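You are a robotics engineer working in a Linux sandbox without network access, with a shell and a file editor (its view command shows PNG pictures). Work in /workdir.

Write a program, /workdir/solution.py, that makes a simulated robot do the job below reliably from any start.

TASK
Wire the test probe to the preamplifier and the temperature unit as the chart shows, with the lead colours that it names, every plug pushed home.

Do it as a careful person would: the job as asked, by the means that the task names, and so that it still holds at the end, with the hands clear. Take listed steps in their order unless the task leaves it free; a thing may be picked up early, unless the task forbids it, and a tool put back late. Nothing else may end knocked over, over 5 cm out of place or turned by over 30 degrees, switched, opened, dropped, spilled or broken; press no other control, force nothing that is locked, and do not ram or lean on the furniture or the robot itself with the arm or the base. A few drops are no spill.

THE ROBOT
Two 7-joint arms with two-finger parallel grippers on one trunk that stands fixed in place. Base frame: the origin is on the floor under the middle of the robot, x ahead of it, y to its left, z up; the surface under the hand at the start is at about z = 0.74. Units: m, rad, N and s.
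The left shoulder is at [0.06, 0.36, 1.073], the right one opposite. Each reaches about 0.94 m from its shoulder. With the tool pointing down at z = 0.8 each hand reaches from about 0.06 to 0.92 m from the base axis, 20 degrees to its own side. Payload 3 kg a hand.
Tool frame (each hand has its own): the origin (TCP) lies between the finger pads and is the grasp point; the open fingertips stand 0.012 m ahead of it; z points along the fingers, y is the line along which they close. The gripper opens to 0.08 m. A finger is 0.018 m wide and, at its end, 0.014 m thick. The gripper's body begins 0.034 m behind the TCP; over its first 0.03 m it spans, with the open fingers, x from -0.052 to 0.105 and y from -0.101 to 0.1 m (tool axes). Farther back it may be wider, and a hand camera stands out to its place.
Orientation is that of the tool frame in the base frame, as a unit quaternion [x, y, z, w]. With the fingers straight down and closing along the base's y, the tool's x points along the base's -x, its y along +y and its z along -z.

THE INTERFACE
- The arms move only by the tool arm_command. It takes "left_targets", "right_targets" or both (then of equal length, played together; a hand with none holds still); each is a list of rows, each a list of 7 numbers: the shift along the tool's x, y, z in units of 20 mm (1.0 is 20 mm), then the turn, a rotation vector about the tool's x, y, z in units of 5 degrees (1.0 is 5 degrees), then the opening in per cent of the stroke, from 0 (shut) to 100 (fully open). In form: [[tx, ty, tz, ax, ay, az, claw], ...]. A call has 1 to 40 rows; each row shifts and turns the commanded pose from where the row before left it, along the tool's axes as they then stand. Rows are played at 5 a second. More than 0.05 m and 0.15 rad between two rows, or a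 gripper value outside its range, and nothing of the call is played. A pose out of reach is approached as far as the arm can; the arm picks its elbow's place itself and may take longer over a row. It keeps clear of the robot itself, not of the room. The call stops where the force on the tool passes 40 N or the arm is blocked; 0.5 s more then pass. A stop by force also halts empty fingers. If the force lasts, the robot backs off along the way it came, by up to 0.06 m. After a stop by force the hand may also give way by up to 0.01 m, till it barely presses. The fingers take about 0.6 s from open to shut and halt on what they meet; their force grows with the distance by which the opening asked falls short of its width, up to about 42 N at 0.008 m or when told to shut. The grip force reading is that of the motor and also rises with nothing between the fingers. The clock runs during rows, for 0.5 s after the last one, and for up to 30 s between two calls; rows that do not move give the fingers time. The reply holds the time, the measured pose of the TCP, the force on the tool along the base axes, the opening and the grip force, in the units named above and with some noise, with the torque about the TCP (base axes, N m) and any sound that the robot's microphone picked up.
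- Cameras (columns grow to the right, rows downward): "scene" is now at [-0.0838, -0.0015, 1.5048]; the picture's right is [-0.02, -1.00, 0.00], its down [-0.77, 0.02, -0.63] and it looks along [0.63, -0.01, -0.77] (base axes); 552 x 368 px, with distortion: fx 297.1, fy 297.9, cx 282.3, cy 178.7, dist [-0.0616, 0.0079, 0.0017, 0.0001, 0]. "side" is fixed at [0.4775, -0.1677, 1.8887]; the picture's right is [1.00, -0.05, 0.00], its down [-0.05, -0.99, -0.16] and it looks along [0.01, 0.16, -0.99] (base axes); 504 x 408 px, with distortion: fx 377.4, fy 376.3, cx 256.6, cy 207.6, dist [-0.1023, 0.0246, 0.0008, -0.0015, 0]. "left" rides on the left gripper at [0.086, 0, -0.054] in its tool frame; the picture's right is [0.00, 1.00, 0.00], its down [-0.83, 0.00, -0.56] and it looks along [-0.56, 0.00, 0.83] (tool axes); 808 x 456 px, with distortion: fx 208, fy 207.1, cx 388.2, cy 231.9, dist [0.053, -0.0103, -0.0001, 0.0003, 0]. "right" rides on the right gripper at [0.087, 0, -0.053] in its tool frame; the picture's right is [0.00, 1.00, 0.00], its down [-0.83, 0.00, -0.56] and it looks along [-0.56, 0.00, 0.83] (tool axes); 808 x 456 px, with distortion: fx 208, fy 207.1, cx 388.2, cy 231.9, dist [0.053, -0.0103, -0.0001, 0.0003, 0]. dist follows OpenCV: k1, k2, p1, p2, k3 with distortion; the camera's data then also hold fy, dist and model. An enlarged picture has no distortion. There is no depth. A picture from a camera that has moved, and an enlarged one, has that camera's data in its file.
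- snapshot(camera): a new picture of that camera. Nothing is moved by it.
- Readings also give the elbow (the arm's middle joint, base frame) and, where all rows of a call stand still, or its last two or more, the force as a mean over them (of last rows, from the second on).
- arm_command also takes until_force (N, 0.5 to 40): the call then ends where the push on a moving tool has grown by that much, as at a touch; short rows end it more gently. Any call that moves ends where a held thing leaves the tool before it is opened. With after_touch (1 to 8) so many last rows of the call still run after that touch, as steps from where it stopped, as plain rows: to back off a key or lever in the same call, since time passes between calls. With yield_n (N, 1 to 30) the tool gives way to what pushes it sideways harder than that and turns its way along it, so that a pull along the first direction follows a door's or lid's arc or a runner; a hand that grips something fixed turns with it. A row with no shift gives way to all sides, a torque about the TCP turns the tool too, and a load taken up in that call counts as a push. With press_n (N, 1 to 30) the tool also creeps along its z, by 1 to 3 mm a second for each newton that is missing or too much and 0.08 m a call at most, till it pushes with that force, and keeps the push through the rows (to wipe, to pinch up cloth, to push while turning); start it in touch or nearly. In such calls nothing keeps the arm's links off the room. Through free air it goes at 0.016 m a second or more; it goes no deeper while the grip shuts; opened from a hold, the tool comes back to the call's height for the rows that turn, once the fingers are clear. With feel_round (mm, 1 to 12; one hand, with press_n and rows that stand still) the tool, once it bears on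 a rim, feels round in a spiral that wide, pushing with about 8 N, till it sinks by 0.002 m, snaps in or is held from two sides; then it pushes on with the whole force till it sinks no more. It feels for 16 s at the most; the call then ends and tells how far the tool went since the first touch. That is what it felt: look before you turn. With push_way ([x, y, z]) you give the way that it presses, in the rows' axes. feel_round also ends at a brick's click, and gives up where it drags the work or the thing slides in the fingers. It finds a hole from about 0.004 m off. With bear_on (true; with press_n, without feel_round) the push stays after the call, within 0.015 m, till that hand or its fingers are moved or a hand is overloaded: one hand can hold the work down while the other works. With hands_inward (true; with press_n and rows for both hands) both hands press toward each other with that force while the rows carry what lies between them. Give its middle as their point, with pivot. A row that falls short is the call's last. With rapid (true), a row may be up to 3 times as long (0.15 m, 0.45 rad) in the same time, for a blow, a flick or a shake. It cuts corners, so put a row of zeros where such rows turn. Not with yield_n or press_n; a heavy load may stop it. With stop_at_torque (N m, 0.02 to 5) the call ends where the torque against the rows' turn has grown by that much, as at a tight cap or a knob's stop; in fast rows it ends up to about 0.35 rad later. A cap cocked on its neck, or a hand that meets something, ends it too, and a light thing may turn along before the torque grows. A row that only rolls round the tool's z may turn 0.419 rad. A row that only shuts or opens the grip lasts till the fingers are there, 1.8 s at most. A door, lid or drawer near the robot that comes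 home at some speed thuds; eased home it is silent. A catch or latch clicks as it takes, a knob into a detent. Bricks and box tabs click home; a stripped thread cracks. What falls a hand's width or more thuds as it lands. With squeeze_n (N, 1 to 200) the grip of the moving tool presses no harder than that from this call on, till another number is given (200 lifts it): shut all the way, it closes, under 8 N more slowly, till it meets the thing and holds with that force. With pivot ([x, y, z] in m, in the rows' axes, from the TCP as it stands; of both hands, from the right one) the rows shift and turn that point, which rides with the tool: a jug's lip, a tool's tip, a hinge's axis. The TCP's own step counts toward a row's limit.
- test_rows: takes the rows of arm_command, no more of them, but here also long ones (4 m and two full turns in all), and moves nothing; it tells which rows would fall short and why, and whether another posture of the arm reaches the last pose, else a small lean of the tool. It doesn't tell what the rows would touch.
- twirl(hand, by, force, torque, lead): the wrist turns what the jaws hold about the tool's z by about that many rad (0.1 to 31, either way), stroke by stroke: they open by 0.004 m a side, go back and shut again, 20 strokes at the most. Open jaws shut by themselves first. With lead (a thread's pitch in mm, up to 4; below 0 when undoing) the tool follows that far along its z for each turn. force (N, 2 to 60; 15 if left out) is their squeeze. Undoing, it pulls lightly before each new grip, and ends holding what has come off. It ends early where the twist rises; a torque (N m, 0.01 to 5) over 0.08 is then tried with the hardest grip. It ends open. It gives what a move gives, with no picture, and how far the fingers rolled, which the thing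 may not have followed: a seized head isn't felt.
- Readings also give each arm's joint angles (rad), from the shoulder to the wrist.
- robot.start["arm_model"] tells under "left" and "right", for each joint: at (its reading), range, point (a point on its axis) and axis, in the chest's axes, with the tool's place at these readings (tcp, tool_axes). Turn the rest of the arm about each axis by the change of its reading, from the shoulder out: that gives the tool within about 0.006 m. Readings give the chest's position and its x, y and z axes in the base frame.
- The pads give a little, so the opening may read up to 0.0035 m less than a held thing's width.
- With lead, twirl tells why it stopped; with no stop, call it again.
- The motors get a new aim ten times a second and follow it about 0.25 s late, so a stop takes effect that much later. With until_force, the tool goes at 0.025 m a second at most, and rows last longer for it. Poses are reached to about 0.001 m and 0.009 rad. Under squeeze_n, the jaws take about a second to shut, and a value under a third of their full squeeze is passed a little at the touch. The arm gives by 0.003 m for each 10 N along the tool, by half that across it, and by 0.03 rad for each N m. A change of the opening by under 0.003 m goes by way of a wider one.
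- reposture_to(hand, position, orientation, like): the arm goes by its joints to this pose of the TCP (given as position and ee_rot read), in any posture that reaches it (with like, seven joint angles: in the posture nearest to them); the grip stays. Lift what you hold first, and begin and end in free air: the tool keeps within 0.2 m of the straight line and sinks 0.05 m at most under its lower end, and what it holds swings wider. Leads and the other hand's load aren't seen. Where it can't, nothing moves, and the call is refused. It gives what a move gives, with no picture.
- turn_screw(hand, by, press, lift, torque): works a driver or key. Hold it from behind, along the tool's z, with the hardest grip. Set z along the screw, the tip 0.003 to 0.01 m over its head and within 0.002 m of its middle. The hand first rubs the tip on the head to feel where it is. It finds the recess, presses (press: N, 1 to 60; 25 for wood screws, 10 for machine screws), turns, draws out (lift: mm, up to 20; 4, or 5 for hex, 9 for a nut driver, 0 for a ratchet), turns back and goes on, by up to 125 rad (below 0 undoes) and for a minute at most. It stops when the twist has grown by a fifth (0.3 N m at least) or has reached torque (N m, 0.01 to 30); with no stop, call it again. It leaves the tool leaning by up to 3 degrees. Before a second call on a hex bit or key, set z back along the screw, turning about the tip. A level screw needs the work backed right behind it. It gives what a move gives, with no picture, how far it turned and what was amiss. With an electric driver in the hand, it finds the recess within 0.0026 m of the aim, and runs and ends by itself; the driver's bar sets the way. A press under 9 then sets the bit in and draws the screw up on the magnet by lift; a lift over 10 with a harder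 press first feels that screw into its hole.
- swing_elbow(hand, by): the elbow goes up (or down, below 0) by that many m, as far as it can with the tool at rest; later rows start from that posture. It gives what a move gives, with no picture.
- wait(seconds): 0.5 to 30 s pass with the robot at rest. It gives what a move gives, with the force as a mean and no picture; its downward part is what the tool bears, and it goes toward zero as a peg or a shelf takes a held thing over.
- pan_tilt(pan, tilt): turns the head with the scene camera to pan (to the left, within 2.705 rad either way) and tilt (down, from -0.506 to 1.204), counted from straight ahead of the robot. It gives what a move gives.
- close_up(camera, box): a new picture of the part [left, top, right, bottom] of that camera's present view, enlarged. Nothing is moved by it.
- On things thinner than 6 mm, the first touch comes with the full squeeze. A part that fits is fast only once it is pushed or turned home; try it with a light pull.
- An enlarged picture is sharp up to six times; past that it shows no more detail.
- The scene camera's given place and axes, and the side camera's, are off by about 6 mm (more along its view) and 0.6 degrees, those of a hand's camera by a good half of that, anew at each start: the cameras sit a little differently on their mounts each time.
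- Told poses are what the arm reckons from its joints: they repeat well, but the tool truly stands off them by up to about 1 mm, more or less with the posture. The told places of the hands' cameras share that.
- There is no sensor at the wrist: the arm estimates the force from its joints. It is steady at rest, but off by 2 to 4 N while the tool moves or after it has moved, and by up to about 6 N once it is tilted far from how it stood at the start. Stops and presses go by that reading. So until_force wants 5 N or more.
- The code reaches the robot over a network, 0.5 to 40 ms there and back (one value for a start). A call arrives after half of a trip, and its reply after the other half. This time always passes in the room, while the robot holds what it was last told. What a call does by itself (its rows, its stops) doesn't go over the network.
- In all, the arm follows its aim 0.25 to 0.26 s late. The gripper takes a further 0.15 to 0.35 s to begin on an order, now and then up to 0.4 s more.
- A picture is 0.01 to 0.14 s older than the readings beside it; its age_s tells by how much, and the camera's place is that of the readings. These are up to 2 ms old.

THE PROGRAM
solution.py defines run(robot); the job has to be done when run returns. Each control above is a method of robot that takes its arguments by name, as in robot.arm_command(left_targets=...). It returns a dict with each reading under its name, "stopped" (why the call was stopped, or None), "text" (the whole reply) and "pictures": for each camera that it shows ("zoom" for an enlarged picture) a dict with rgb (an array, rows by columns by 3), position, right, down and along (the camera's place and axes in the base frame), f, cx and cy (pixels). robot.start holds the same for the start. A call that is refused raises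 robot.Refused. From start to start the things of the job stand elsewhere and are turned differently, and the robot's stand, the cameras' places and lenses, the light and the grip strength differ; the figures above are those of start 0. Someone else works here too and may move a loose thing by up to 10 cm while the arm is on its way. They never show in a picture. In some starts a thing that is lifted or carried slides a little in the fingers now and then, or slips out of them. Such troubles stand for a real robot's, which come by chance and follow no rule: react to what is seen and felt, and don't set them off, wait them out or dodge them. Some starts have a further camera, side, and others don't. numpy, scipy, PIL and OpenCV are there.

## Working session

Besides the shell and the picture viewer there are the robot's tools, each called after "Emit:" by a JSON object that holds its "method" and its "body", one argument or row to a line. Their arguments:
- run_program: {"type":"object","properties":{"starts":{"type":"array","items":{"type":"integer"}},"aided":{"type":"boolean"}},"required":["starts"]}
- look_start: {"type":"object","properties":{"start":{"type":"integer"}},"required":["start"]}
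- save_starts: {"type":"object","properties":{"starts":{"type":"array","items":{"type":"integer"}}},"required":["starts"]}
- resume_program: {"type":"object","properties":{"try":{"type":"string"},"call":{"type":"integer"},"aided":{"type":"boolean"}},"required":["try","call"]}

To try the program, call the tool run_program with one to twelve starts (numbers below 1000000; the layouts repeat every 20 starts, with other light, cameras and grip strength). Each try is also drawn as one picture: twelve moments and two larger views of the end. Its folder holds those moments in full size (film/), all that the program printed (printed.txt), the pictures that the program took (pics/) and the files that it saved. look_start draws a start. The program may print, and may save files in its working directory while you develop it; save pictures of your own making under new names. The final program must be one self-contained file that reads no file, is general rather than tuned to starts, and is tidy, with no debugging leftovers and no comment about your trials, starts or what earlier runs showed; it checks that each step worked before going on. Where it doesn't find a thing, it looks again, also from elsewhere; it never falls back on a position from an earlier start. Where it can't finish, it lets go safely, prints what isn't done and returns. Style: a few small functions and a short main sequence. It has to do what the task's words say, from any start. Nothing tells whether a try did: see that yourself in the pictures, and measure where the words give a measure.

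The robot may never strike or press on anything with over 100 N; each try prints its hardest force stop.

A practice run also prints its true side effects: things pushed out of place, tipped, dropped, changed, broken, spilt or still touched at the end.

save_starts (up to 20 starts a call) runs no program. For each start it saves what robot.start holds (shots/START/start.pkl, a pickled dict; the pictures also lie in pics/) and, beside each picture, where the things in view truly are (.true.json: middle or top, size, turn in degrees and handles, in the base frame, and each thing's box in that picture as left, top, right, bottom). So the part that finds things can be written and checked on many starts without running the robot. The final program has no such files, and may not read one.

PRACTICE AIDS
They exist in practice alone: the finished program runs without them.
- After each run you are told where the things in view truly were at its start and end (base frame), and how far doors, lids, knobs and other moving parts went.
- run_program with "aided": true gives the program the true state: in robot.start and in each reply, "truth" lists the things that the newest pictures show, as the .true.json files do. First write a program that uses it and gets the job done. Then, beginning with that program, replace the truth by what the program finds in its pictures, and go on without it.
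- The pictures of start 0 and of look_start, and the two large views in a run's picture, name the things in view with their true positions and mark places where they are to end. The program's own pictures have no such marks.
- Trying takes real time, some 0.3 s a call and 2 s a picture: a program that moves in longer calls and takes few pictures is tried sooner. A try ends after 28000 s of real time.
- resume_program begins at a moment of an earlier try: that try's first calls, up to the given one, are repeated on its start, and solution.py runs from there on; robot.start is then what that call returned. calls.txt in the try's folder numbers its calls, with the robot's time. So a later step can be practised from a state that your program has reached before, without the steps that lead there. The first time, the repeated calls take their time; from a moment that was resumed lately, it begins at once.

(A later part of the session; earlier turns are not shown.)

```bash
cd /workdir && ls && wc -l src/*.py && cat src/a_core.py
```

```text
dev
pics
runs
shots
solution.py
src
start0
v
  292 src/a_core.py
  198 src/b_boxes.py
   91 src/c_chart.py
  104 src/d_plugs.py
  279 src/e_plan.py
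  311 src/f_do.py
 1275 total
"""Wire the test probe to the preamplifier and the temperature unit as the chart shows.

Poses are 4x4 matrices. A hand's pose has x ahead, y to the left and z up when its fingers point
down; a plug's has x along its pin; a socket's and a box's have x pointing into the front face.
Lengths are in metres and angles in degrees.
"""
from contextlib import suppress
from dataclasses import dataclass, field, replace
from itertools import product

import cv2
import numpy as np
from numpy.linalg import inv, norm
from scipy.optimize import least_squares
from scipy.spatial.transform import Rotation

TABLE = 0.74
SOCKET_Z = TABLE + 0.045
BOX_TOP = TABLE + 0.107
BOX_DEPTH = 0.15
BOX_WIDTH = {4: 0.22, 2: 0.16}            # by the number of sockets
SOCKET_PITCH = {4: 0.05, 2: 0.07}
LABEL_Z, TITLE_Z = 0.0236, 0.0492         # above the sockets
HUES = {"red": 0, "yellow": 48, "green": 135, "blue": 222}
BOOST = {"red": 1.0, "yellow": 0.95, "green": 1.38, "blue": 1.05}   # makes the colours equally strong
RADIUS, REAR, FRONT = 0.008, -0.013, 0.007  # a plug's coloured barrel, counted from the plug's middle
TIP, HOME = 0.025, 0.015                  # from a plug's middle to its tip, and to the face when it is home
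PLUG_Z, CABLE_Z = TABLE + RADIUS, TABLE + 0.0022
TILT, LEAST_TILT = 23, 17                 # forward lean of a hand that plugs in; with less it meets the box
HIGH = BOX_TOP + 0.025                    # a hand at this height clears the tops of the boxes
OVERHEAD = TABLE + 0.32                   # and at this height what stands on them
HANGING = TABLE + 0.53                    # a lead held at this height hangs clear of the table
TUG = 9                                   # the most that a lead is pulled with, in newtons
POSTURES = {"left": [-0.2, -0.6, 0.0, 2.6, 0.0, 1.2, -0.2],     # joint angles of the arms at rest: the right
            "right": [-1.1, -0.8, 0.7, 2.5, 0.5, 1.3, -0.7]}    # elbow is tucked in, away from the wall
TILE, TILE_RES = 0.022, 0.0004            # size and grain of the pieces by which a face is matched


class Snag(Exception):
    """A step did not work out."""


# ---------------------------------------------------------------- geometry

def frame(x=0.0, y=0.0, z=0.0, yaw=0.0, pitch=0.0, roll=0.0):
    """A pose, or a stack of poses if given arrays. Pitch raises the x axis."""
    x, y, z, yaw, pitch, roll = np.broadcast_arrays(x, y, z, yaw, pitch, roll)
    pose = np.zeros(x.shape + (4, 4))
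    pose[..., :3, :3] = Rotation.from_euler("ZYX", np.stack([yaw, -pitch, roll], -1), degrees=True).as_matrix()
    pose[..., 3] = np.stack([x, y, z, np.ones(x.shape)], -1)
    return pose


def place(pose, points):
    """Points given in a pose's own axes, in the outer frame."""
    return np.atleast_2d(points) @ np.swapaxes(pose[..., :3, :3], -1, -2) + pose[..., None, :3, 3]


def spot(pose):
    return pose[:3, 3]


def heading(pose):
    return np.degrees(np.arctan2(pose[1, 0], pose[0, 0]))


def slope(pose):
    return np.degrees(np.arcsin(pose[2, 0]))


def raised(pose, height=HIGH):
    return frame(z=height - pose[2, 3]) @ pose


def lattice(xs, ys, zs):
    return np.array(list(product(xs, ys, zs)), float)


def between(start, end, step, turn):
    """Evenly spaced poses after start up to end, at most step metres and turn radians apart."""
    swing = Rotation.from_matrix(start[:3, :3].T @ end[:3, :3]).as_rotvec()
    count = int(np.ceil(max(norm(spot(end) - spot(start)) / step, norm(swing) / turn, 1)))
    shares = np.arange(1, count + 1)[:, None] / count
    poses = frame(*(spot(start) + shares * (spot(end) - spot(start))).T)
    poses[:, :3, :3] = start[:3, :3] @ Rotation.from_rotvec(shares * swing).as_matrix()
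    return list(poses)


def search(score, spread, rounds=14, count=240):
    """Cross-entropy search round zero: the best parameters found, and their score."""
    random = np.random.default_rng(0)
    best, scatter = np.zeros(len(spread)), np.diag(np.square(spread))
    for _ in range(rounds):
        trials = random.multivariate_normal(best, scatter, count)
        steps = trials[np.argsort(-score(trials))[:count // 8]] - best
        best, scatter = best + steps.mean(0), steps.T @ steps / len(steps)
    return best, score(best[None])[0]


# ---------------------------------------------------------------- cameras and hands

def camera_pose(picture):
    pose = frame(*picture["position"])
    pose[:3, :3] = np.transpose([picture["right"], picture["down"], picture["along"]])
    return pose


class View:
    """A picture and the pose of the camera that took it."""

    def __init__(self, picture, pose, gains=1.0):
        self.rgb = np.float32(picture["rgb"] * gains)
        self.grey = self.rgb.mean(2)
        self.pose, self.tints = pose, {}
        self.lens = np.array([[picture["f"], 0, picture["cx"]], [0, picture["f"], picture["cy"]], [0, 0, 1]])

    def tint(self, colour):
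        """How strongly each pixel has a lead's colour, from 0 to 1."""
        if colour not in self.tints:
            chroma = self.rgb @ np.exp(1j * np.radians(np.array([0, 120, 240]) - HUES[colour]))
            strength = np.maximum(chroma.real - np.abs(chroma.imag), 0) / (self.rgb.max(2) + 25)
            self.tints[colour] = np.float32(BOOST[colour] * strength)
        return self.tints[colour]

    def pixels(self, points):
        rays = (points - spot(self.pose)) @ self.pose[:3, :3] @ self.lens.T
        return rays[..., :2] / np.maximum(rays[..., 2:], 1e-3)

    def sample(self, image, points):
        return cv2.remap(image, self.pixels(points).astype(np.float32), None, cv2.INTER_LINEAR,
                         borderMode=cv2.BORDER_REPLICATE)

    def share(self, colour, poses, xs, ys):
        """The mean tint of a colour on a grid in the x-y plane of each of the poses."""
        return self.sample(self.tint(colour), place(poses, lattice(xs, ys, [0]))).mean(1)

    def flat(self, image, pose, width, height, res):
        """The image redrawn on the y-z plane of a pose, as seen along its x axis."""
        size = 2 * round(width / res / 2) + 1, 2 * round(height / res / 2) + 1
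        corner = place(pose, [0, size[0] // 2 * res, size[1] // 2 * res])[0]
        sheet = np.transpose([-res * pose[:3, 1], -res * pose[:3, 2], corner - spot(self.pose)])
        return cv2.warpPerspective(image, self.lens @ self.pose[:3, :3].T @ sheet, size,
                                   flags=cv2.INTER_LINEAR | cv2.WARP_INVERSE_MAP)


class Hand:
    """One arm with its gripper and camera."""
    FLIP = np.array([-1.0, 1.0, -1.0])    # between a hand's axes and the tool's

    def __init__(self, robot, side):
        self.robot, self.side = robot, side
        self.outward = 1 if side == "left" else -1
        self.note(robot.start)
        self.goal, self.opening, self.gains = self.pose, 0.08, 1.0
        self.mount = inv(self.pose) @ camera_pose(robot.start["pictures"][side])

    @property
    def empty(self):
        return self.opening > 0 or self.width < 0.0015

    def note(self, reply):
        self.pose = frame(*reply[self.side + "_position"])
        self.pose[:3, :3] = Rotation.from_quat(reply[self.side + "_ee_rot"]).as_matrix() * self.FLIP
        self.force = np.array(reply[self.side + "_wrist_force"])
        self.width = reply[self.side + "_gripper_width"]
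        self.heard = str(reply.get("heard", ""))
        self.joints = reply[self.side + "_joint angles"]
        self.stopped = reply["stopped"]

    def order(self, control, **arguments):
        try:
            return getattr(self.robot, control)(**arguments)
        except self.robot.Refused as refusal:
            raise Snag(f"the {self.side} arm refused ({refusal})") from None

    def rows(self, poses):
        rows = []
        for start, end in zip([self.goal, *poses], poses):
            step = inv(start) @ end
            turn = Rotation.from_matrix(step[:3, :3]).as_rotvec(degrees=True)
            rows.append([*(spot(step) * self.FLIP / 0.02), *(turn * self.FLIP / 5), self.opening / 0.0008])
        return {self.side + "_targets": np.round(rows, 6).tolist()}

    def play(self, poses, **options):
        """One row for each pose. Tells whether the arm stopped early."""
        for first in range(0, len(poses), 40):
            self.note(self.order("arm_command", **self.rows(poses[first:first + 40]), **options))
            self.goal = self.pose if self.stopped else poses[first:first + 40][-1]
            #D log_reply(self, DEV['reply'])
            if self.stopped:
                break
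        return bool(self.stopped)

    def check_arrival(self):
        if self.stopped or norm(spot(self.pose) - spot(self.goal)) > 0.01:
            self.goal = self.pose
            raise Snag(f"the {self.side} arm did not arrive ({self.stopped or 'out of reach'})")

    def go(self, *stations, step=0.04, **options):
        """Move straight from station to station."""
        poses = [self.goal]
        for station in stations:
            poses += between(poses[-1], station, step, 0.13)
        self.play(poses[1:], **options)
        self.check_arrival()

    def carry(self, *stations):
        """Move slowly with a lead in the fingers, giving up where it is lost and going back where it pulls."""
        for station in stations:
            start, rest = self.goal, self.force
            for _ in range(2):
                if not self.play(between(self.goal, station, 0.04, 0.13), until_force=TUG) or self.empty:
                    break
                if norm(self.force - rest) > 2.5:
                    self.play(between(self.goal, start, 0.04, 0.13), until_force=15)
                    raise Snag("the lead is caught")
            self.check_arrival()

    def reposture(self, pose):
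        """Go to a pose by the joints, in the posture nearest to the arm's one at rest."""
        turn = Rotation.from_matrix(pose[:3, :3] * self.FLIP).as_quat()
        self.note(self.order("reposture_to", hand=self.side, position=spot(pose).tolist(), orientation=turn.tolist(),
                             like=POSTURES[self.side]))
        #D log('REPOSTURE', pp(self.pose), np.round(self.joints, 1).tolist())
        self.goal = self.pose
        self.go(pose)

    def travel(self, pose):
        """Move through free air, changing the arm's posture if the straight way is out of reach."""
        if not self.empty:
            self.carry(pose)
        elif self.reaches(pose):
            self.go(pose)
        else:
            self.reposture(pose)

    def settle(self, pose):
        """Correct what the arm's readings say is missing to a pose that it has just been sent to."""
        self.go(pose @ inv(self.pose) @ self.goal)

    def set_fingers(self, opening):
        self.opening = opening
        self.play([self.goal] * 3)

    def reaches(self, *stations):
        return not any("fall short" in key for key in self.order("test_rows", **self.rows(stations)))

    def look(self, points):
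        """An enlarged picture that covers the points."""
        pose, wide = self.pose @ self.mount, self.robot.start["pictures"][self.side]
        size = np.array(wide["rgb"].shape[1::-1])
        pixels = np.clip(View(wide, pose).pixels(points), 0, size)
        half = np.maximum(np.ptp(pixels, axis=0) / 2, size / 12)
        middle = np.clip((pixels.min(0) + pixels.max(0)) / 2, half, size - half)
        box = [int(round(edge)) for edge in (*(middle - half), *(middle + half))]
        return View(self.order("close_up", camera=self.side, box=box)["pictures"]["zoom"], pose, self.gains)


def pad_edges(width):
    """Points on the outline of the dark finger pads as the hand's camera sees it, and the ways outward."""
    points, ways = [], []
    for side, share in product((-1, 1), np.linspace(0, 1, 8)):
        across = side * (width / 2 + 0.003 + 0.004 * share)
        points += [(-0.009, side * (width / 2 + 0.0091), 0.005 - 0.012 * share), (-0.009, across, -0.0092),
                   (0.009, across, 0.0058)]
        ways += [(0, side, 0), (0, 0, -1), (0, 0, 1)]
    return np.array(points), np.array(ways)


def calibrate(hand):
    """Learn how the camera really sits from the finger pads, and its colour cast from the table behind them."""
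    hand.opening = 0.04
    hand.travel(frame(0.34, 0.28 * hand.outward, 1.1, pitch=-25))
    view = hand.look(place(hand.pose, lattice([-0.009], [-0.045, 0.045], [-0.026, 0.03])))
    points, ways = pad_edges(hand.width)
    light = np.sqrt(np.minimum(cv2.GaussianBlur(view.grey, (0, 0), 1.5), np.median(view.grey)))

    def shifts(trials):
        return hand.mount @ frame(*trials.T) @ inv(hand.mount)

    def contrast(trials):
        seen = hand.pose @ inv(shifts(trials))
        return sum(view.sample(light, place(seen, points + gap * ways))
                   - view.sample(light, place(seen, points - gap * ways)) for gap in (0.0003, 0.001, 0.002, 0.004)).mean(1)

    best, score = search(contrast, [0.004, 0.004, 0.005, 0.3], rounds=20, count=1200)
    #D log('calibrate', hand.side, best * [1000, 1000, 1000, 1], score)
    if score > 4:
        hand.mount = hand.mount @ frame(*best)
    white = np.median(view.rgb, axis=(0, 1))
    hand.gains = white.mean() / white
```

```bash
cd /workdir && cat src/e_plan.py
```

```text
# ---------------------------------------------------------------- planning

HAND_HULL = np.vstack([
    lattice([-0.022, 0, 0.022], np.linspace(-0.102, 0.102, 25), [0.034]),               # body
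    lattice([-0.032, 0, 0.032], np.linspace(-0.102, 0.102, 25), [0.07, 0.11]),
    lattice([0.03, 0.041, 0.052], [-0.016, 0, 0.016], [0.0465, 0.082]),                 # plug of the gripper's cable
    lattice([-0.11, -0.096, -0.078, -0.05], [-0.012, 0.012], [0.052, 0.08]),            # camera
    lattice([-0.045, 0, 0.045], [-0.045, 0, 0.045], [0.12, 0.16, 0.2]),                 # wrist
    lattice([-0.009, 0.009], [-0.027, 0, 0.027], [-0.011, 0, 0.007]),                   # fingers
    lattice([-0.01, 0.01], [-0.039, 0.039], [0.023, 0.034])])
GRIP = frame(-0.009, 0, 0.0076, pitch=TILT)       # the hand's pose in the axes of the plug that it holds
LONG_GRIP = frame(-0.014, 0, 0.0078, pitch=28)    # less firm, but it keeps the hand farther from the boxes
UPRIGHT = frame(z=TABLE + 0.0125 - PLUG_Z)        # the same for a cable
LOOKOUTS = (0.14, 0.21), (0.17, 0.14), (0.12, 0.27)   # over the table: how far from the boxes, and how far aside


@dataclass
class Bench:
    hands: list
    boxes: list
    sockets: list
    views: list = field(default_factory=list)       # the latest pictures of the table
    setbacks: list = field(default_factory=list)    # places at which a grasp came to nothing
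    moves: list = field(default_factory=list)       # the grasps made so far
    snags: int = 0

    @property
    def front(self):
        return min(box.pose[0, 3] for box in self.boxes)

    def view_of(self, pose):
        return min(self.views, key=lambda view: norm(spot(view.pose) - spot(pose)))

    def clearance(self, points):
        """The least distance from the points to the boxes, a column on each, and the plugs that are in."""
        solids = [(socket.pose @ frame(-0.035), (0.035, 0.012, RADIUS)) for socket in self.sockets if socket.wired]
        for box in self.boxes:
            middle = box.pose @ frame(BOX_DEPTH / 2)
            solids += [(middle, (BOX_DEPTH / 2, BOX_WIDTH[box.count] / 2, BOX_TOP - SOCKET_Z)), (middle, (0.042, 0.04, 0.24))]
        gaps = [np.abs(place(inv(pose), points.reshape(-1, 3))) - half for pose, half in solids]
        return min((norm(np.maximum(gap, 0), axis=1) + np.minimum(gap.max(1), 0)).min() for gap in gaps)

    def room(self, *poses):
        return self.clearance(place(np.array(poses), HAND_HULL))

    def open_sockets(self, colour):
        return [socket for socket in self.sockets if socket.colour == colour and not socket.wired]

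    def failures(self, grasp):
        return sum(norm(point - spot(grasp.part)) < 0.02 for point in self.setbacks)

    def anchors(self, colour):
        return [spot(socket.pose) for socket in self.sockets if socket.colour == colour and socket.wired]


@dataclass(eq=False)
class Grasp:
    """A way to take a lead: by a plug's barrel, or by its cable if there is slack."""
    colour: str
    part: np.ndarray                      # the pose of what is taken
    grip: np.ndarray                      # the hand's pose in its axes
    skew: float = 0.0                     # by how much the closing fingers turn it
    slack: float = 0.0                    # the length of cable between the fingers and the plug

    @property
    def thickness(self):
        """What the opening reads once it is held."""
        return 0.0032 if self.slack else 0.0146

    @property
    def pose(self):
        aim = raised(self.part, PLUG_Z) if self.slack else self.part @ frame(0.00008 * abs(self.skew))
        return aim @ frame(*spot(self.grip), self.skew, slope(self.grip))

    @property
    def opening(self):
        skew = np.radians(abs(self.skew))
        return self.thickness / np.cos(skew) + 0.018 * np.tan(skew) + 0.009

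    def laying(self, plug):
        """The hand's pose with the lead lying straight behind a plug."""
        return plug @ frame(-self.slack) @ self.grip

    def clutter(self, view, colours=HUES):
        """The share of the fingers' ground on which the view shows something of these leads that is not to be taken."""
        half = self.opening / 2 + 0.014
        ground = frame(*spot(self.pose)[:2], TABLE + 0.004, heading(self.pose))
        points = place(ground, lattice(np.linspace(-0.008, 0.014, 12), np.linspace(-half, half, 27), [0]))[None]
        own = np.abs(place(inv(self.part), points[0])[:, 1]) < self.thickness / 2 + 0.006
        return np.mean(np.any([(view.sample(view.tint(colour), points)[0] > 0.25) & ~(own & (colour == self.colour))
                               for colour in colours], axis=0))


def backed(pose, socket, distance):
    return frame(*(-distance * socket.pose[:3, 0])) @ pose


def strain(hand, pose):
    """How awkward a pose is for an arm, by how far it stretches or folds it."""
    reach = norm(place(pose, [0, 0, 0.21])[0, :2] - [0.06, 0.36 * hand.outward])
    return reach / 2 + 20 * max(reach - 0.68, 0) + 100 * max((0.35 if pose[2, 0] > 0.1 else 0.27) - reach, 0)


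def stance(bench, socket, grip):
    """The hand's pose with the held plug home, rolled about the pin as the neighbours ask, and the room left."""
    bench, options = replace(bench, sockets=[other for other in bench.sockets if other is not socket]), []
    for roll in range(-40, 41, 2):
        home = socket.pose @ frame(-HOME, roll=roll) @ grip
        ready = backed(home, socket, 0.022)
        room = bench.room(raised(ready), *between(raised(ready), ready, 0.015, 1), backed(home, socket, 0.011), home)
        room = min(room, place(home, HAND_HULL)[:, 2].min() - TABLE - 0.002, 0.008)
        options.append((room - 0.00002 * abs(roll), home, room))
    return max(options, key=lambda option: option[0])[1:]


def grip_for(bench, socket):
    return GRIP if stance(bench, socket, GRIP)[1] > 0.005 else LONG_GRIP


def look_down(bench, back, aside):
    """Look at the table from above with both hands. Gives the loose plugs and the pieces of cable."""
    middle = np.mean([box.pose[1, 3] for box in bench.boxes])
    bench.views, plugs, pieces = [], [], []
    park(*bench.hands)
    for hand in bench.hands:
        x, y = bench.front - back, middle + aside * hand.outward
        hand.travel(frame(x, y, 1.0, pitch=-8))
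        view = hand.look(lattice([x - 0.19, x + 0.2], [y - 0.3, y + 0.3], [TABLE]))
        park(hand)
        bench.views.append(view)
        for colour in filter(bench.open_sockets, HUES):
            pieces += [(colour, pose) for pose in cable_pieces(view, colour, [x, y], 0.44)]
            for score, pose in loose_plugs(view, colour, [x, y], 0.64):
                if bench.clearance(np.linspace(spot(pose), spot(view.pose), 70)) > 0.003:
                    plugs.append((0.4 * abs(pose[1, 3] - y) - score, colour, pose))
    distinct = []
    for _, colour, pose in sorted(plugs, key=lambda plug: plug[0]):
        gaps = [norm(spot(seen) - spot(pose)) for other, seen in distinct if other == colour]
        if len(gaps) < len(bench.open_sockets(colour)) and min(gaps, default=1) > 0.02:
            distinct.append((colour, pose))
    for view, (colour, pose) in product(bench.views, distinct):
        mark_pin(view, colour, pose)
    #D log('SURVEY', ' '.join(c[0] + pp(p)[:-11] + ')' for c, p in distinct), len(pieces))
    return distinct, pieces


def survey(bench):
    """What lies on the table; it is looked at again from elsewhere if a half-wired lead shows no loose plug."""
    for turn in range(2):
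        plugs, pieces = look_down(bench, *LOOKOUTS[(bench.snags + turn) % len(LOOKOUTS)])
        if all(colour in dict(plugs) for colour in HUES if len(bench.open_sockets(colour)) == 1):
            break
    return plugs, pieces


def priority(bench, colour, plugs):
    """Leads are finished one by one, first those that the others would come to cover or to shut in.

    One that gives trouble has to wait.
    """
    sockets = bench.open_sockets(colour)
    turn = 0.5 * sum(move.colour == colour for move in bench.moves)
    if len(sockets) < 2:
        return turn - 10
    spans = [[socket.pose[1, 3] for socket in bench.open_sockets(other)] for other in HUES if other != colour]
    covers = [sum(min(span) - 0.03 < plug[1, 3] < max(span) + 0.03 for span in spans if span)
              for other, plug in plugs if other == colour]
    full = replace(bench, sockets=[replace(other, wired=other.colour != colour) for other in bench.sockets])
    shut_in = any(stance(full, socket, LONG_GRIP)[1] < 0.003 for socket in sockets)
    return turn + 2 * min(socket.pose[1, 3] for socket in sockets) - 0.4 * np.mean(covers or 0) - 0.6 * shut_in


def trouble(bench, grasp):
    """How much is to be feared of taking a lead from the table in this way."""
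    room = bench.room(grasp.pose)
    if room < 0.005:
        return np.inf
    clutter = grasp.clutter(bench.view_of(grasp.part))
    twist = abs(grasp.skew) / 100 + max(abs(grasp.skew) - 30, 0) / 10 + max(abs(heading(grasp.pose)) - 40, 0) / 80
    return 2 * bench.failures(grasp) + twist + 25 * clutter + 40 * max(clutter - 0.04, 0) + 150 * max(0.013 - room, 0)


def wirings(bench, plugs):
    """Ways to take a plug to a socket, as (cost, hand, grasp, socket)."""
    for colour, pose in plugs:
        for socket in bench.open_sockets(colour):
            grip = grip_for(bench, socket)
            for skew in range(-45, 46, 15):
                grasp = Grasp(colour, pose, grip, skew)
                risk = trouble(bench, grasp)
                for hand in bench.hands:
                    yield risk + strain(hand, grasp.pose) + strain(hand, socket.pose @ frame(-HOME) @ grip), hand, grasp, socket


def shifts(bench, plugs, pieces):
    """Ways to take a cable, best just behind a loose plug, and lay it down better, as (cost, hand, grasp, None)."""
    found = [(2 + 15 * abs(slack - 0.065), Grasp(colour, pose, UPRIGHT, slack=slack)) for colour, plug in plugs
             for slack, pose in follow_cable(bench.view_of(plug), colour, plug) if slack > 0.05]
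    found += [(5, Grasp(colour, pose @ frame(yaw=flip), UPRIGHT, slack=0.12))
              for (colour, pose), flip in product(pieces, (0, 180)) if not bench.anchors(colour)]
    for doubt, grasp in found:
        risk = doubt + trouble(bench, grasp) + sum(move.colour == grasp.colour and move.slack > 0 for move in bench.moves)
        for hand in bench.hands:
            yield risk + 2 * strain(hand, grasp.pose), hand, grasp, None


def grasp_in(bench, socket):
    """The way to take the plug that is in a socket."""
    grip = grip_for(bench, socket)
    return Grasp(socket.colour, stance(bench, socket, grip)[0] @ inv(grip), grip)


def restarts(bench):
    """Ways to draw out the plug of a half-wired lead and begin that lead anew, as (cost, hand, grasp, socket)."""
    for socket in bench.sockets:
        if socket.wired and bench.open_sockets(socket.colour):
            grasp = grasp_in(bench, socket)
            risk = 4.5 + 3 * sum(norm(spot(move.part) - spot(grasp.part)) < 0.02 for move in bench.moves)
            for hand in bench.hands:
                yield risk + 2 * strain(hand, grasp.pose), hand, grasp, socket


def free_place(bench, hand, grasp, aim, anchor=None):
    """A clear place on the table for a plug that is to go to the point aim, with the lead's other end at anchor."""
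    ends = [box.pose[1, 3] + side * BOX_WIDTH[box.count] / 2 for box in bench.boxes for side in (-1, 1)]
    ground = lattice(np.linspace(-0.05, 0.04, 31), np.linspace(-0.054, 0.054, 37), [-0.005, 0.03])
    weights = np.exp(-((ground[:, 0] + 0.005) / 0.035) ** 2 - (ground[:, 1] / 0.04) ** 2)

    def cost(pose):
        view = bench.view_of(pose)
        crowd = sum(view.sample(view.tint(other), place(pose, ground)[None])[0] > 0.25 for other in HUES if other != grasp.colour)
        total = 25 * crowd @ weights / weights.sum() + 30 * max(0.09 - bench.clearance(spot(pose)), 0)
        total += 2 * norm(spot(pose) - aim) + strain(hand, frame(0.03) @ pose @ GRIP)
        total += min(strain(other, pose @ GRIP) for other in bench.hands)
        if anchor is not None:
            aside, straight = pose[1, 3] - anchor[1], max(grasp.slack, 0.05)
            length = straight + norm(spot(pose @ frame(-straight)) - anchor)
            total += 40 * max(0.08 + grasp.slack / 3 - abs(aside), length - 0.39, 0)
            total += 6 * abs(aim[1] - anchor[1]) * (aside * (aim[1] - anchor[1]) < 0)
        return total

    backs = np.arange(0.07, min(0.171, 0.22 - grasp.slack), 0.02)
    places = lattice(bench.front - backs, np.arange(min(ends), max(ends), 0.015), [PLUG_Z])
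    best = min(frame(*places.T), key=cost)
    #D log('PLACE', grasp.colour, pp(best), cost(best))
    return best


def draw_out_way(grasp, landing, end):
    """The hand's stations for lifting a whole lead clear, and laying its hanging plug down straight at landing."""
    x, y = spot(landing)[:2]
    behind = max(x - 0.06, 0.4)
    points = [(*spot(grasp.pose)[:2], HANGING), (x + 0.09, y, HANGING), (x + 0.09, y, HANGING - 0.06),
              (behind, y, HANGING - 0.18), (behind, (y + end[1]) / 2, HANGING - 0.3)]
    return [frame(*point, pitch=max(slope(grasp.grip), TILT)) for point in points]


def choose(bench, plugs, pieces):
    """The cheapest move that an arm can reach, as (hand, grasp, socket, place to lay down, way to draw out)."""
    turns = {colour: priority(bench, colour, plugs) for colour in HUES}
    options = [(cost + turns[grasp.colour], hand, grasp, socket) for cost, hand, grasp, socket in
               (*wirings(bench, plugs), *shifts(bench, plugs, pieces), *restarts(bench)) if cost < np.inf]
    for cost, hand, grasp, socket in sorted(options, key=lambda option: option[0])[:60]:
        approach = raised(grasp.pose, OVERHEAD), grasp.pose
        if not hand.reaches(*approach):
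            continue
        goals = sorted(bench.open_sockets(grasp.colour), key=lambda goal: -hand.outward * goal.pose[1, 3])
        first = socket or goals[0]
        rest = None if socket else free_place(bench, hand, grasp, spot(first.pose), *bench.anchors(grasp.colour))
        end = ([before(socket.pose), stance(bench, socket, grasp.grip)[0]] if socket
               else [raised(grasp.laying(rest)), grasp.laying(rest)])
        way = [station for goal in goals if goal is not first for station in
               draw_out_way(grasp, free_place(bench, hand, grasp, spot(goal.pose), spot(end[-1])), spot(end[-1]))]
        if hand.reaches(*approach, raised(grasp.pose), *way, *end):
            #D log('CHOOSE', cost, hand.side, f'cable{grasp.slack:.3f}' if grasp.slack else 'RESTART' if socket.wired else 'LONG' if grasp.grip is LONG_GRIP else 'plug', grasp.colour, pp(grasp.part), 'skew', grasp.skew, 'clutter', grasp.clutter(bench.view_of(grasp.part)), socket and pp(socket.pose))
            return hand, grasp, socket, rest, way
    raise Snag("no lead can be taken")
```

```bash
cd /workdir && cat src/f_do.py
```

```text
# ---------------------------------------------------------------- handling

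def around(pose, reach):
    return place(pose, lattice([-reach, reach], [-reach, reach], [0]))


def measure_plug(hand, grasp, upper):
    """The pose of a plug, from a view of it and a second one from lower down."""
    near = [one for one in loose_plugs(upper, grasp.colour, spot(grasp.part), 0.1)
            if norm(spot(one[1]) - spot(grasp.part)) < 0.015 and one[1][:3, 0] @ grasp.part[:3, 0] > 0.9]
    if not near:
        raise Snag("the plug is no longer there")
    grasp.part = max(near, key=lambda one: one[0])[1]
    hand.go(raised(grasp.pose, TABLE + 0.06), until_force=15)
    views = [upper, hand.look(around(grasp.part, 0.03))]
    plug, score = fit_plug(views, grasp.colour, grasp.part, [0.003, 0.001, 0.003, 2, 3])
    #D log('MEASURE', pp(plug), score, 'clutter', grasp.clutter(upper), truth_of(grasp.colour, plug))
    if plug[2, 3] < PLUG_Z + 0.0018 and plug[2, 0] > -0.12:
        plug, score = fit_plug(views, grasp.colour, grasp.part, [0.002, 0.001, 0, 2, 0])
        #D log('FLAT', pp(plug), score, truth_of(grasp.colour, plug))
    if score < 0.2:
        raise Snag("the plug is no longer there")
    return plug


def measure_cable(grasp, view):
    """The pose of a piece of cable, from a view along it."""
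    near = [pose for pose in cable_pieces(view, grasp.colour, spot(grasp.part), 0.03)
            if abs(pose[:3, 0] @ grasp.part[:3, 0]) > 0.8]
    if not near:
        raise Snag("the cable is no longer there")
    piece = min(near, key=lambda pose: norm(spot(pose) - spot(grasp.part)))
    #D log('CABLE', pp(piece))
    return piece @ frame(yaw=180 * (piece[:3, 0] @ grasp.part[:3, 0] < 0))


def holding(hand, grasp):
    return hand.opening == 0 and abs(hand.width - grasp.thickness) < 0.0014


def sink(hand, height):
    """Lower the hand to a height, the last millimetres slowly. Tells whether it got there."""
    for above, step in ((0.003, 0.004), (0, 0.001)):
        if hand.play(between(hand.goal, frame(z=height + above - hand.pose[2, 3]) @ hand.goal, step, 1), until_force=8):
            break
    return hand.pose[2, 3] < height + 0.003


def pick(bench, hand, grasp):
    """Take a plug or a cable from the table and lift it."""
    bench.setbacks.append(spot(grasp.part))
    hand.opening = 0.05
    hand.travel(raised(grasp.pose, OVERHEAD))
    hand.go(raised(grasp.pose))
    view = hand.look(around(grasp.part, 0.045))
    #D log('CLUTTER', grasp.clutter(view))
    fixed = [colour for colour in HUES if colour != grasp.colour and bench.anchors(colour)]
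    if grasp.clutter(view) > 0.045 * min(bench.failures(grasp), 3) or grasp.clutter(view, fixed) > 0.045:
        raise Snag("another lead is in the way of the fingers")
    grasp.part = measure_cable(grasp, view) if grasp.slack else measure_plug(hand, grasp, view)
    if bench.room(grasp.pose) < 0.002:
        raise Snag("there is no room for the hand")
    hand.opening = grasp.opening
    hand.go(frame(z=0.02) @ grasp.pose, step=0.01, until_force=15)
    hand.settle(frame(z=0.02) @ grasp.pose)
    if not sink(hand, grasp.pose[2, 3]):
        raise Snag("something is in the way of the fingers")
    hand.set_fingers(0)
    if not holding(hand, grasp):
        raise Snag("the fingers did not close on the one thing")
    hand.carry(raised(hand.goal))
    bench.setbacks.pop()


def plug_gap(view, socket):
    """By how much the plug in a socket stands out from home in a view of the face; infinite if none is seen."""
    home = socket.pose @ frame(-HOME)
    plug, score = fit_plug([view], socket.colour, home, [0.004, 0.0005, 0, 1, 0], pivot=HOME + 0.004)
    #D log('SEATED', socket.colour, pp(inv(home) @ plug), score, truth_of(socket.colour, home))
    #D keep(f"seat{DEV['calls']}_{socket.colour}{socket.offset:.3f}", view, home)
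    return -(inv(home) @ plug)[0, 3] if score > 0.15 else np.inf


def take_hold(bench, hand, grasp, socket):
    """Close the fingers on the plug that is in a socket. Gives the hand's pose with that plug home."""
    gap = plug_gap(check_box(hand, socket.box, socket.offset), socket)
    home = stance(bench, socket, grasp.grip)[0]
    hold = backed(home, socket, gap if 0.001 < gap < 0.01 else 0.001)
    hand.opening = 0.026
    hand.go(raised(hold @ frame(z=0.025)))
    hand.go(hold @ frame(z=0.025), hold, step=0.01, until_force=TUG)
    hand.settle(hold)
    hand.set_fingers(0)
    socket.wired, socket.snapped = not hand.empty, False
    if not holding(hand, grasp):
        raise Snag("the fingers did not close on a plug in the socket")
    return home


def draw_plug(hand, socket):
    """Draw the held plug out of its socket and lift it."""
    hand.go(backed(hand.goal, socket, 0.02), step=0.002, until_force=15)
    socket.wired = False
    hand.carry(raised(hand.goal))


def release(hand, opening=0.026):
    """Open the fingers a little and draw them off along their own line, then up."""
    hand.set_fingers(max(opening, hand.width + 0.01, hand.opening))
    clear = hand.goal @ frame(z=0.025)
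    hand.go(clear, raised(clear, max(HIGH, clear[2, 3])), step=0.02)


def lay_down(hand, grasp, rest):
    """Bring the held lead's plug down at rest, backing up meanwhile so that it lies straight."""
    pose, drift = grasp.laying(rest), max(grasp.slack - 0.035, 0.03)
    hand.play(between(hand.goal, raised(frame(drift) @ pose, HIGH + grasp.slack / 3), 0.02, 0.1), until_force=TUG)
    hand.play(between(hand.goal, frame(-drift) @ raised(hand.goal, pose[2, 3] + 0.015), 0.02, 1), until_force=TUG)
    sink(hand, pose[2, 3] + 0.001)
    release(hand, 0.036)


def sight_in(hand, socket, grip, doubt):
    """With the pin before the socket, see how the plug has slipped in the fingers. Gives the grip as it is now.

    With doubt, a slip that is within the error of seeing it is not believed.
    """
    view = hand.look(place(socket.pose, lattice([0], [-0.085, 0.085], [-0.03, 0.04])))
    shade = cv2.GaussianBlur(np.log(view.tint(socket.colour) + 0.08), (0, 0), 1)
    rise, pitch, _ = lattice(np.arange(-0.008, 0.005, 0.00025), range(-12, 25), [0]).T
    slips, plug = frame(REAR, 0, rise, 0, pitch) @ frame(-REAR), hand.pose @ inv(grip)
    contrast = edge_contrast(view, shade, plug, plug @ slips, (0.0004, 0.0008))
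    #D log('SIGHT', pp(slips[np.argmax(contrast)]), contrast.max(), 'true in hand', truth_of(socket.colour, plug))
    #D keep(f"sight{DEV['calls']}_{socket.colour}", view, plug)
    if contrast.max() < 0.4:
        raise Snag("the plug has slipped in the fingers")
    tip = slips[np.argmax(contrast)] @ frame(TIP)
    rise, pitch = (seen - doubt * np.clip(seen, -error, error) for seen, error in ((tip[2, 3], 0.0012), (slope(tip), 2.5)))
    return frame(TIP) @ inv(frame(TIP, 0, rise, 0, min(pitch, slope(grip) - LEAST_TILT))) @ grip


def push_home(hand, grasp, socket, home):
    """Push the plug in by small steps, giving way sideways, until it snaps. Tells whether its pin went in."""
    axis, rest, felt = socket.pose[:3, 0], hand.force, False
    for _ in range(40):
        load = hand.force - rest
        push, short = -load @ axis, (spot(home) - spot(hand.pose)) @ axis
        socket.snapped |= "snap" in hand.heard
        #D log('push', round(short * 1000, 1), round(push, 1), np.round(socket.pose[:3, :3].T @ load, 1)[1:], hand.heard)
        if push > 8 and short > 0.0085 and not felt:
            felt = True
            hand.play([hand.goal] * 2, press_n=9, feel_round=5, push_way=(axis @ hand.goal[:3, :3] * hand.FLIP).tolist())
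            #D log('FELT', DEV['text'][-400:])
            hand.goal = hand.pose
            continue
        if push > (10 if socket.snapped or short > 0.0095 else 16) or short < -0.005 or not holding(hand, grasp):
            break
        aside = load + push * axis
        step = axis * (0.002 if push < 6 else 0.001) + 0.0001 * aside * (norm(aside) > 2)
        if hand.play([frame(*step) @ hand.goal] * 3):
            break
    hand.play([backed(hand.goal, socket, max(push, 0) * 0.0003)])
    return socket.snapped or short < 0.005


def plug_in(bench, hand, grasp, socket):
    """Take the held plug to its socket and push it home, allowing for how it is seen to lie in the fingers.

    One that goes in but does not snap has slid back in them, and is taken hold of afresh.
    """
    for doubt in (True, False):
        check_box(hand, socket.box, socket.offset)
        if not holding(hand, grasp):
            raise Snag("the plug has slipped in the fingers")
        home, planned = stance(bench, socket, grasp.grip)
        ready = backed(home, socket, 0.022)
        hand.carry(raised(ready))
        hand.go(frame(z=0.008) @ ready, step=0.01, until_force=15)
        hand.go(ready, step=0.002, until_force=15)
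        home, room = stance(bench, socket, sight_in(hand, socket, grasp.grip, doubt))
        #D log('STANCE', pp(home), room)
        if room < min(planned, 0) - 0.001:
            raise Snag("there is no room for the hand")
        hand.go(backed(home, socket, 0.017), step=0.005)
        hand.settle(backed(home, socket, 0.017))
        hand.play([backed(hand.goal, socket, -0.002)] * 3)
        socket.wired = push_home(hand, grasp, socket, home)
        if socket.wired and not socket.snapped:
            #D log('RESEAT')
            release(hand)
            push_home(hand, grasp, socket, take_hold(bench, hand, grasp, socket))
        if socket.snapped:
            return release(hand)
        draw_plug(hand, socket)
    raise Snag("the plug did not go in")


def let_go(bench, hand, grasp, socket):
    """After a snag: put down what the hand holds, unless it is in the socket, and get the hand clear."""
    if hand.empty or hand.goal[2, 3] < TABLE + 0.03 or (socket and socket.wired):
        return release(hand)
    hand.play(between(hand.goal, raised(hand.goal, max(hand.goal[2, 3], HIGH)), 0.02, 1), until_force=TUG)
    lay_down(hand, grasp, free_place(bench, hand, grasp, spot(hand.pose), *bench.anchors(grasp.colour)))


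def make_move(bench, hand, grasp, socket, rest=None, way=()):
    """Take a lead along a way, then plug it in or, without a socket, lay it down at rest."""
    bench.moves.append(grasp)
    #D DEV['colour'] = grasp.colour
    try:
        if socket and socket.wired:
            take_hold(bench, hand, grasp, socket)
            draw_plug(hand, socket)
        else:
            pick(bench, hand, grasp)
        hand.carry(*way)
        #D log('LAID', truths(DEV['colour']))
        if socket:
            plug_in(bench, hand, grasp, socket)
        else:
            lay_down(hand, grasp, rest)
    except Snag:
        let_go(bench, hand, grasp, socket)
        raise


def nudge(bench, socket):
    """Turn a socket's box by a few degrees, by pushing the far end of its face back and a little up with shut fingers."""
    box, hand = socket.box, nearer_hand(bench.hands, socket.box.pose)
    box.nudges += 1
    park(*bench.hands)
    check_box(hand, box)
    aside = -np.sign(socket.offset) * (BOX_WIDTH[box.count] / 2 - 0.024)
    ready = box.pose @ frame(-0.025, aside, 0.012, pitch=TILT + 3)
    if bench.room(ready) > 0.005:
        hand.opening = 0
        hand.go(raised(ready))
        hand.go(ready, step=0.01, until_force=15)
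        for _ in range(18):
            hand.play([frame(z=0.0008) @ backed(hand.goal, socket, -0.002)] * 3)
        hand.go(ready, raised(ready), step=0.02)
        #D was = box.pose
        check_box(hand, box)
        #D log('NUDGE', pp(was), pp(box.pose), stance(bench, socket, LONG_GRIP)[1])


def make_room(bench):
    """Nudge any box that stands so close to the next that the hand cannot get to one of its sockets."""
    bare = replace(bench, sockets=[])
    for socket in bench.sockets:
        while not socket.wired and socket.box.nudges < 3 and stance(bare, socket, LONG_GRIP)[1] < 0.003:
            nudge(bench, socket)


def is_home(hand, socket, view):
    """Whether a socket's plug has snapped in and is still seen there, in the view or in a second one."""
    return socket.snapped and (plug_gap(view, socket) < 0.0045
                               or plug_gap(check_box(hand, socket.box, socket.offset), socket) < 0.0045)


def inspect(bench):
    """Look at every socket, and redo the first one whose plug is not home. Tells whether all were."""
    for box in bench.boxes:
        park(*bench.hands)
        hand = nearer_hand(bench.hands, box.pose)
        view = check_box(hand, box)
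        for socket in bench.sockets:
            if socket.box is box and not is_home(hand, socket, view):
                make_move(bench, hand, grasp_in(bench, socket), socket)
                return False
    return True


def wire(bench):
    """Make moves until every plug is in and is seen to be home."""
    for _ in range(32):
        try:
            if not all(socket.wired for socket in bench.sockets):
                make_room(bench)
                make_move(bench, *choose(bench, *survey(bench)))
            elif inspect(bench):
                #D print('wired', _, 'moves', bench.snags, 'snags')
                return
        except Snag as snag:
            #D log('SNAG', snag)
            bench.snags += 1
    loose = [colour for colour in HUES if bench.open_sockets(colour)]
    raise Snag("these leads are not wired: " + ", ".join(loose) if loose else "not every plug was seen home")


def prepare(hands):
    """Set up the cameras, find the boxes and read the chart."""
    for hand in hands:
        hand.travel(frame(0.38, hand.pose[1, 3], 1.12))
    for hand in hands:
        calibrate(hand)
        park(hand)
    boxes = find_boxes(hands)
    return Bench(hands, boxes, read_chart(hands, boxes))


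def run(robot):
    hands = [Hand(robot, "left"), Hand(robot, "right")]
    try:
        wire(prepare(hands))
    except Snag as snag:
        print("Not done:", snag)
    for hand in hands:
        with suppress(Snag):
            park(hand)
```

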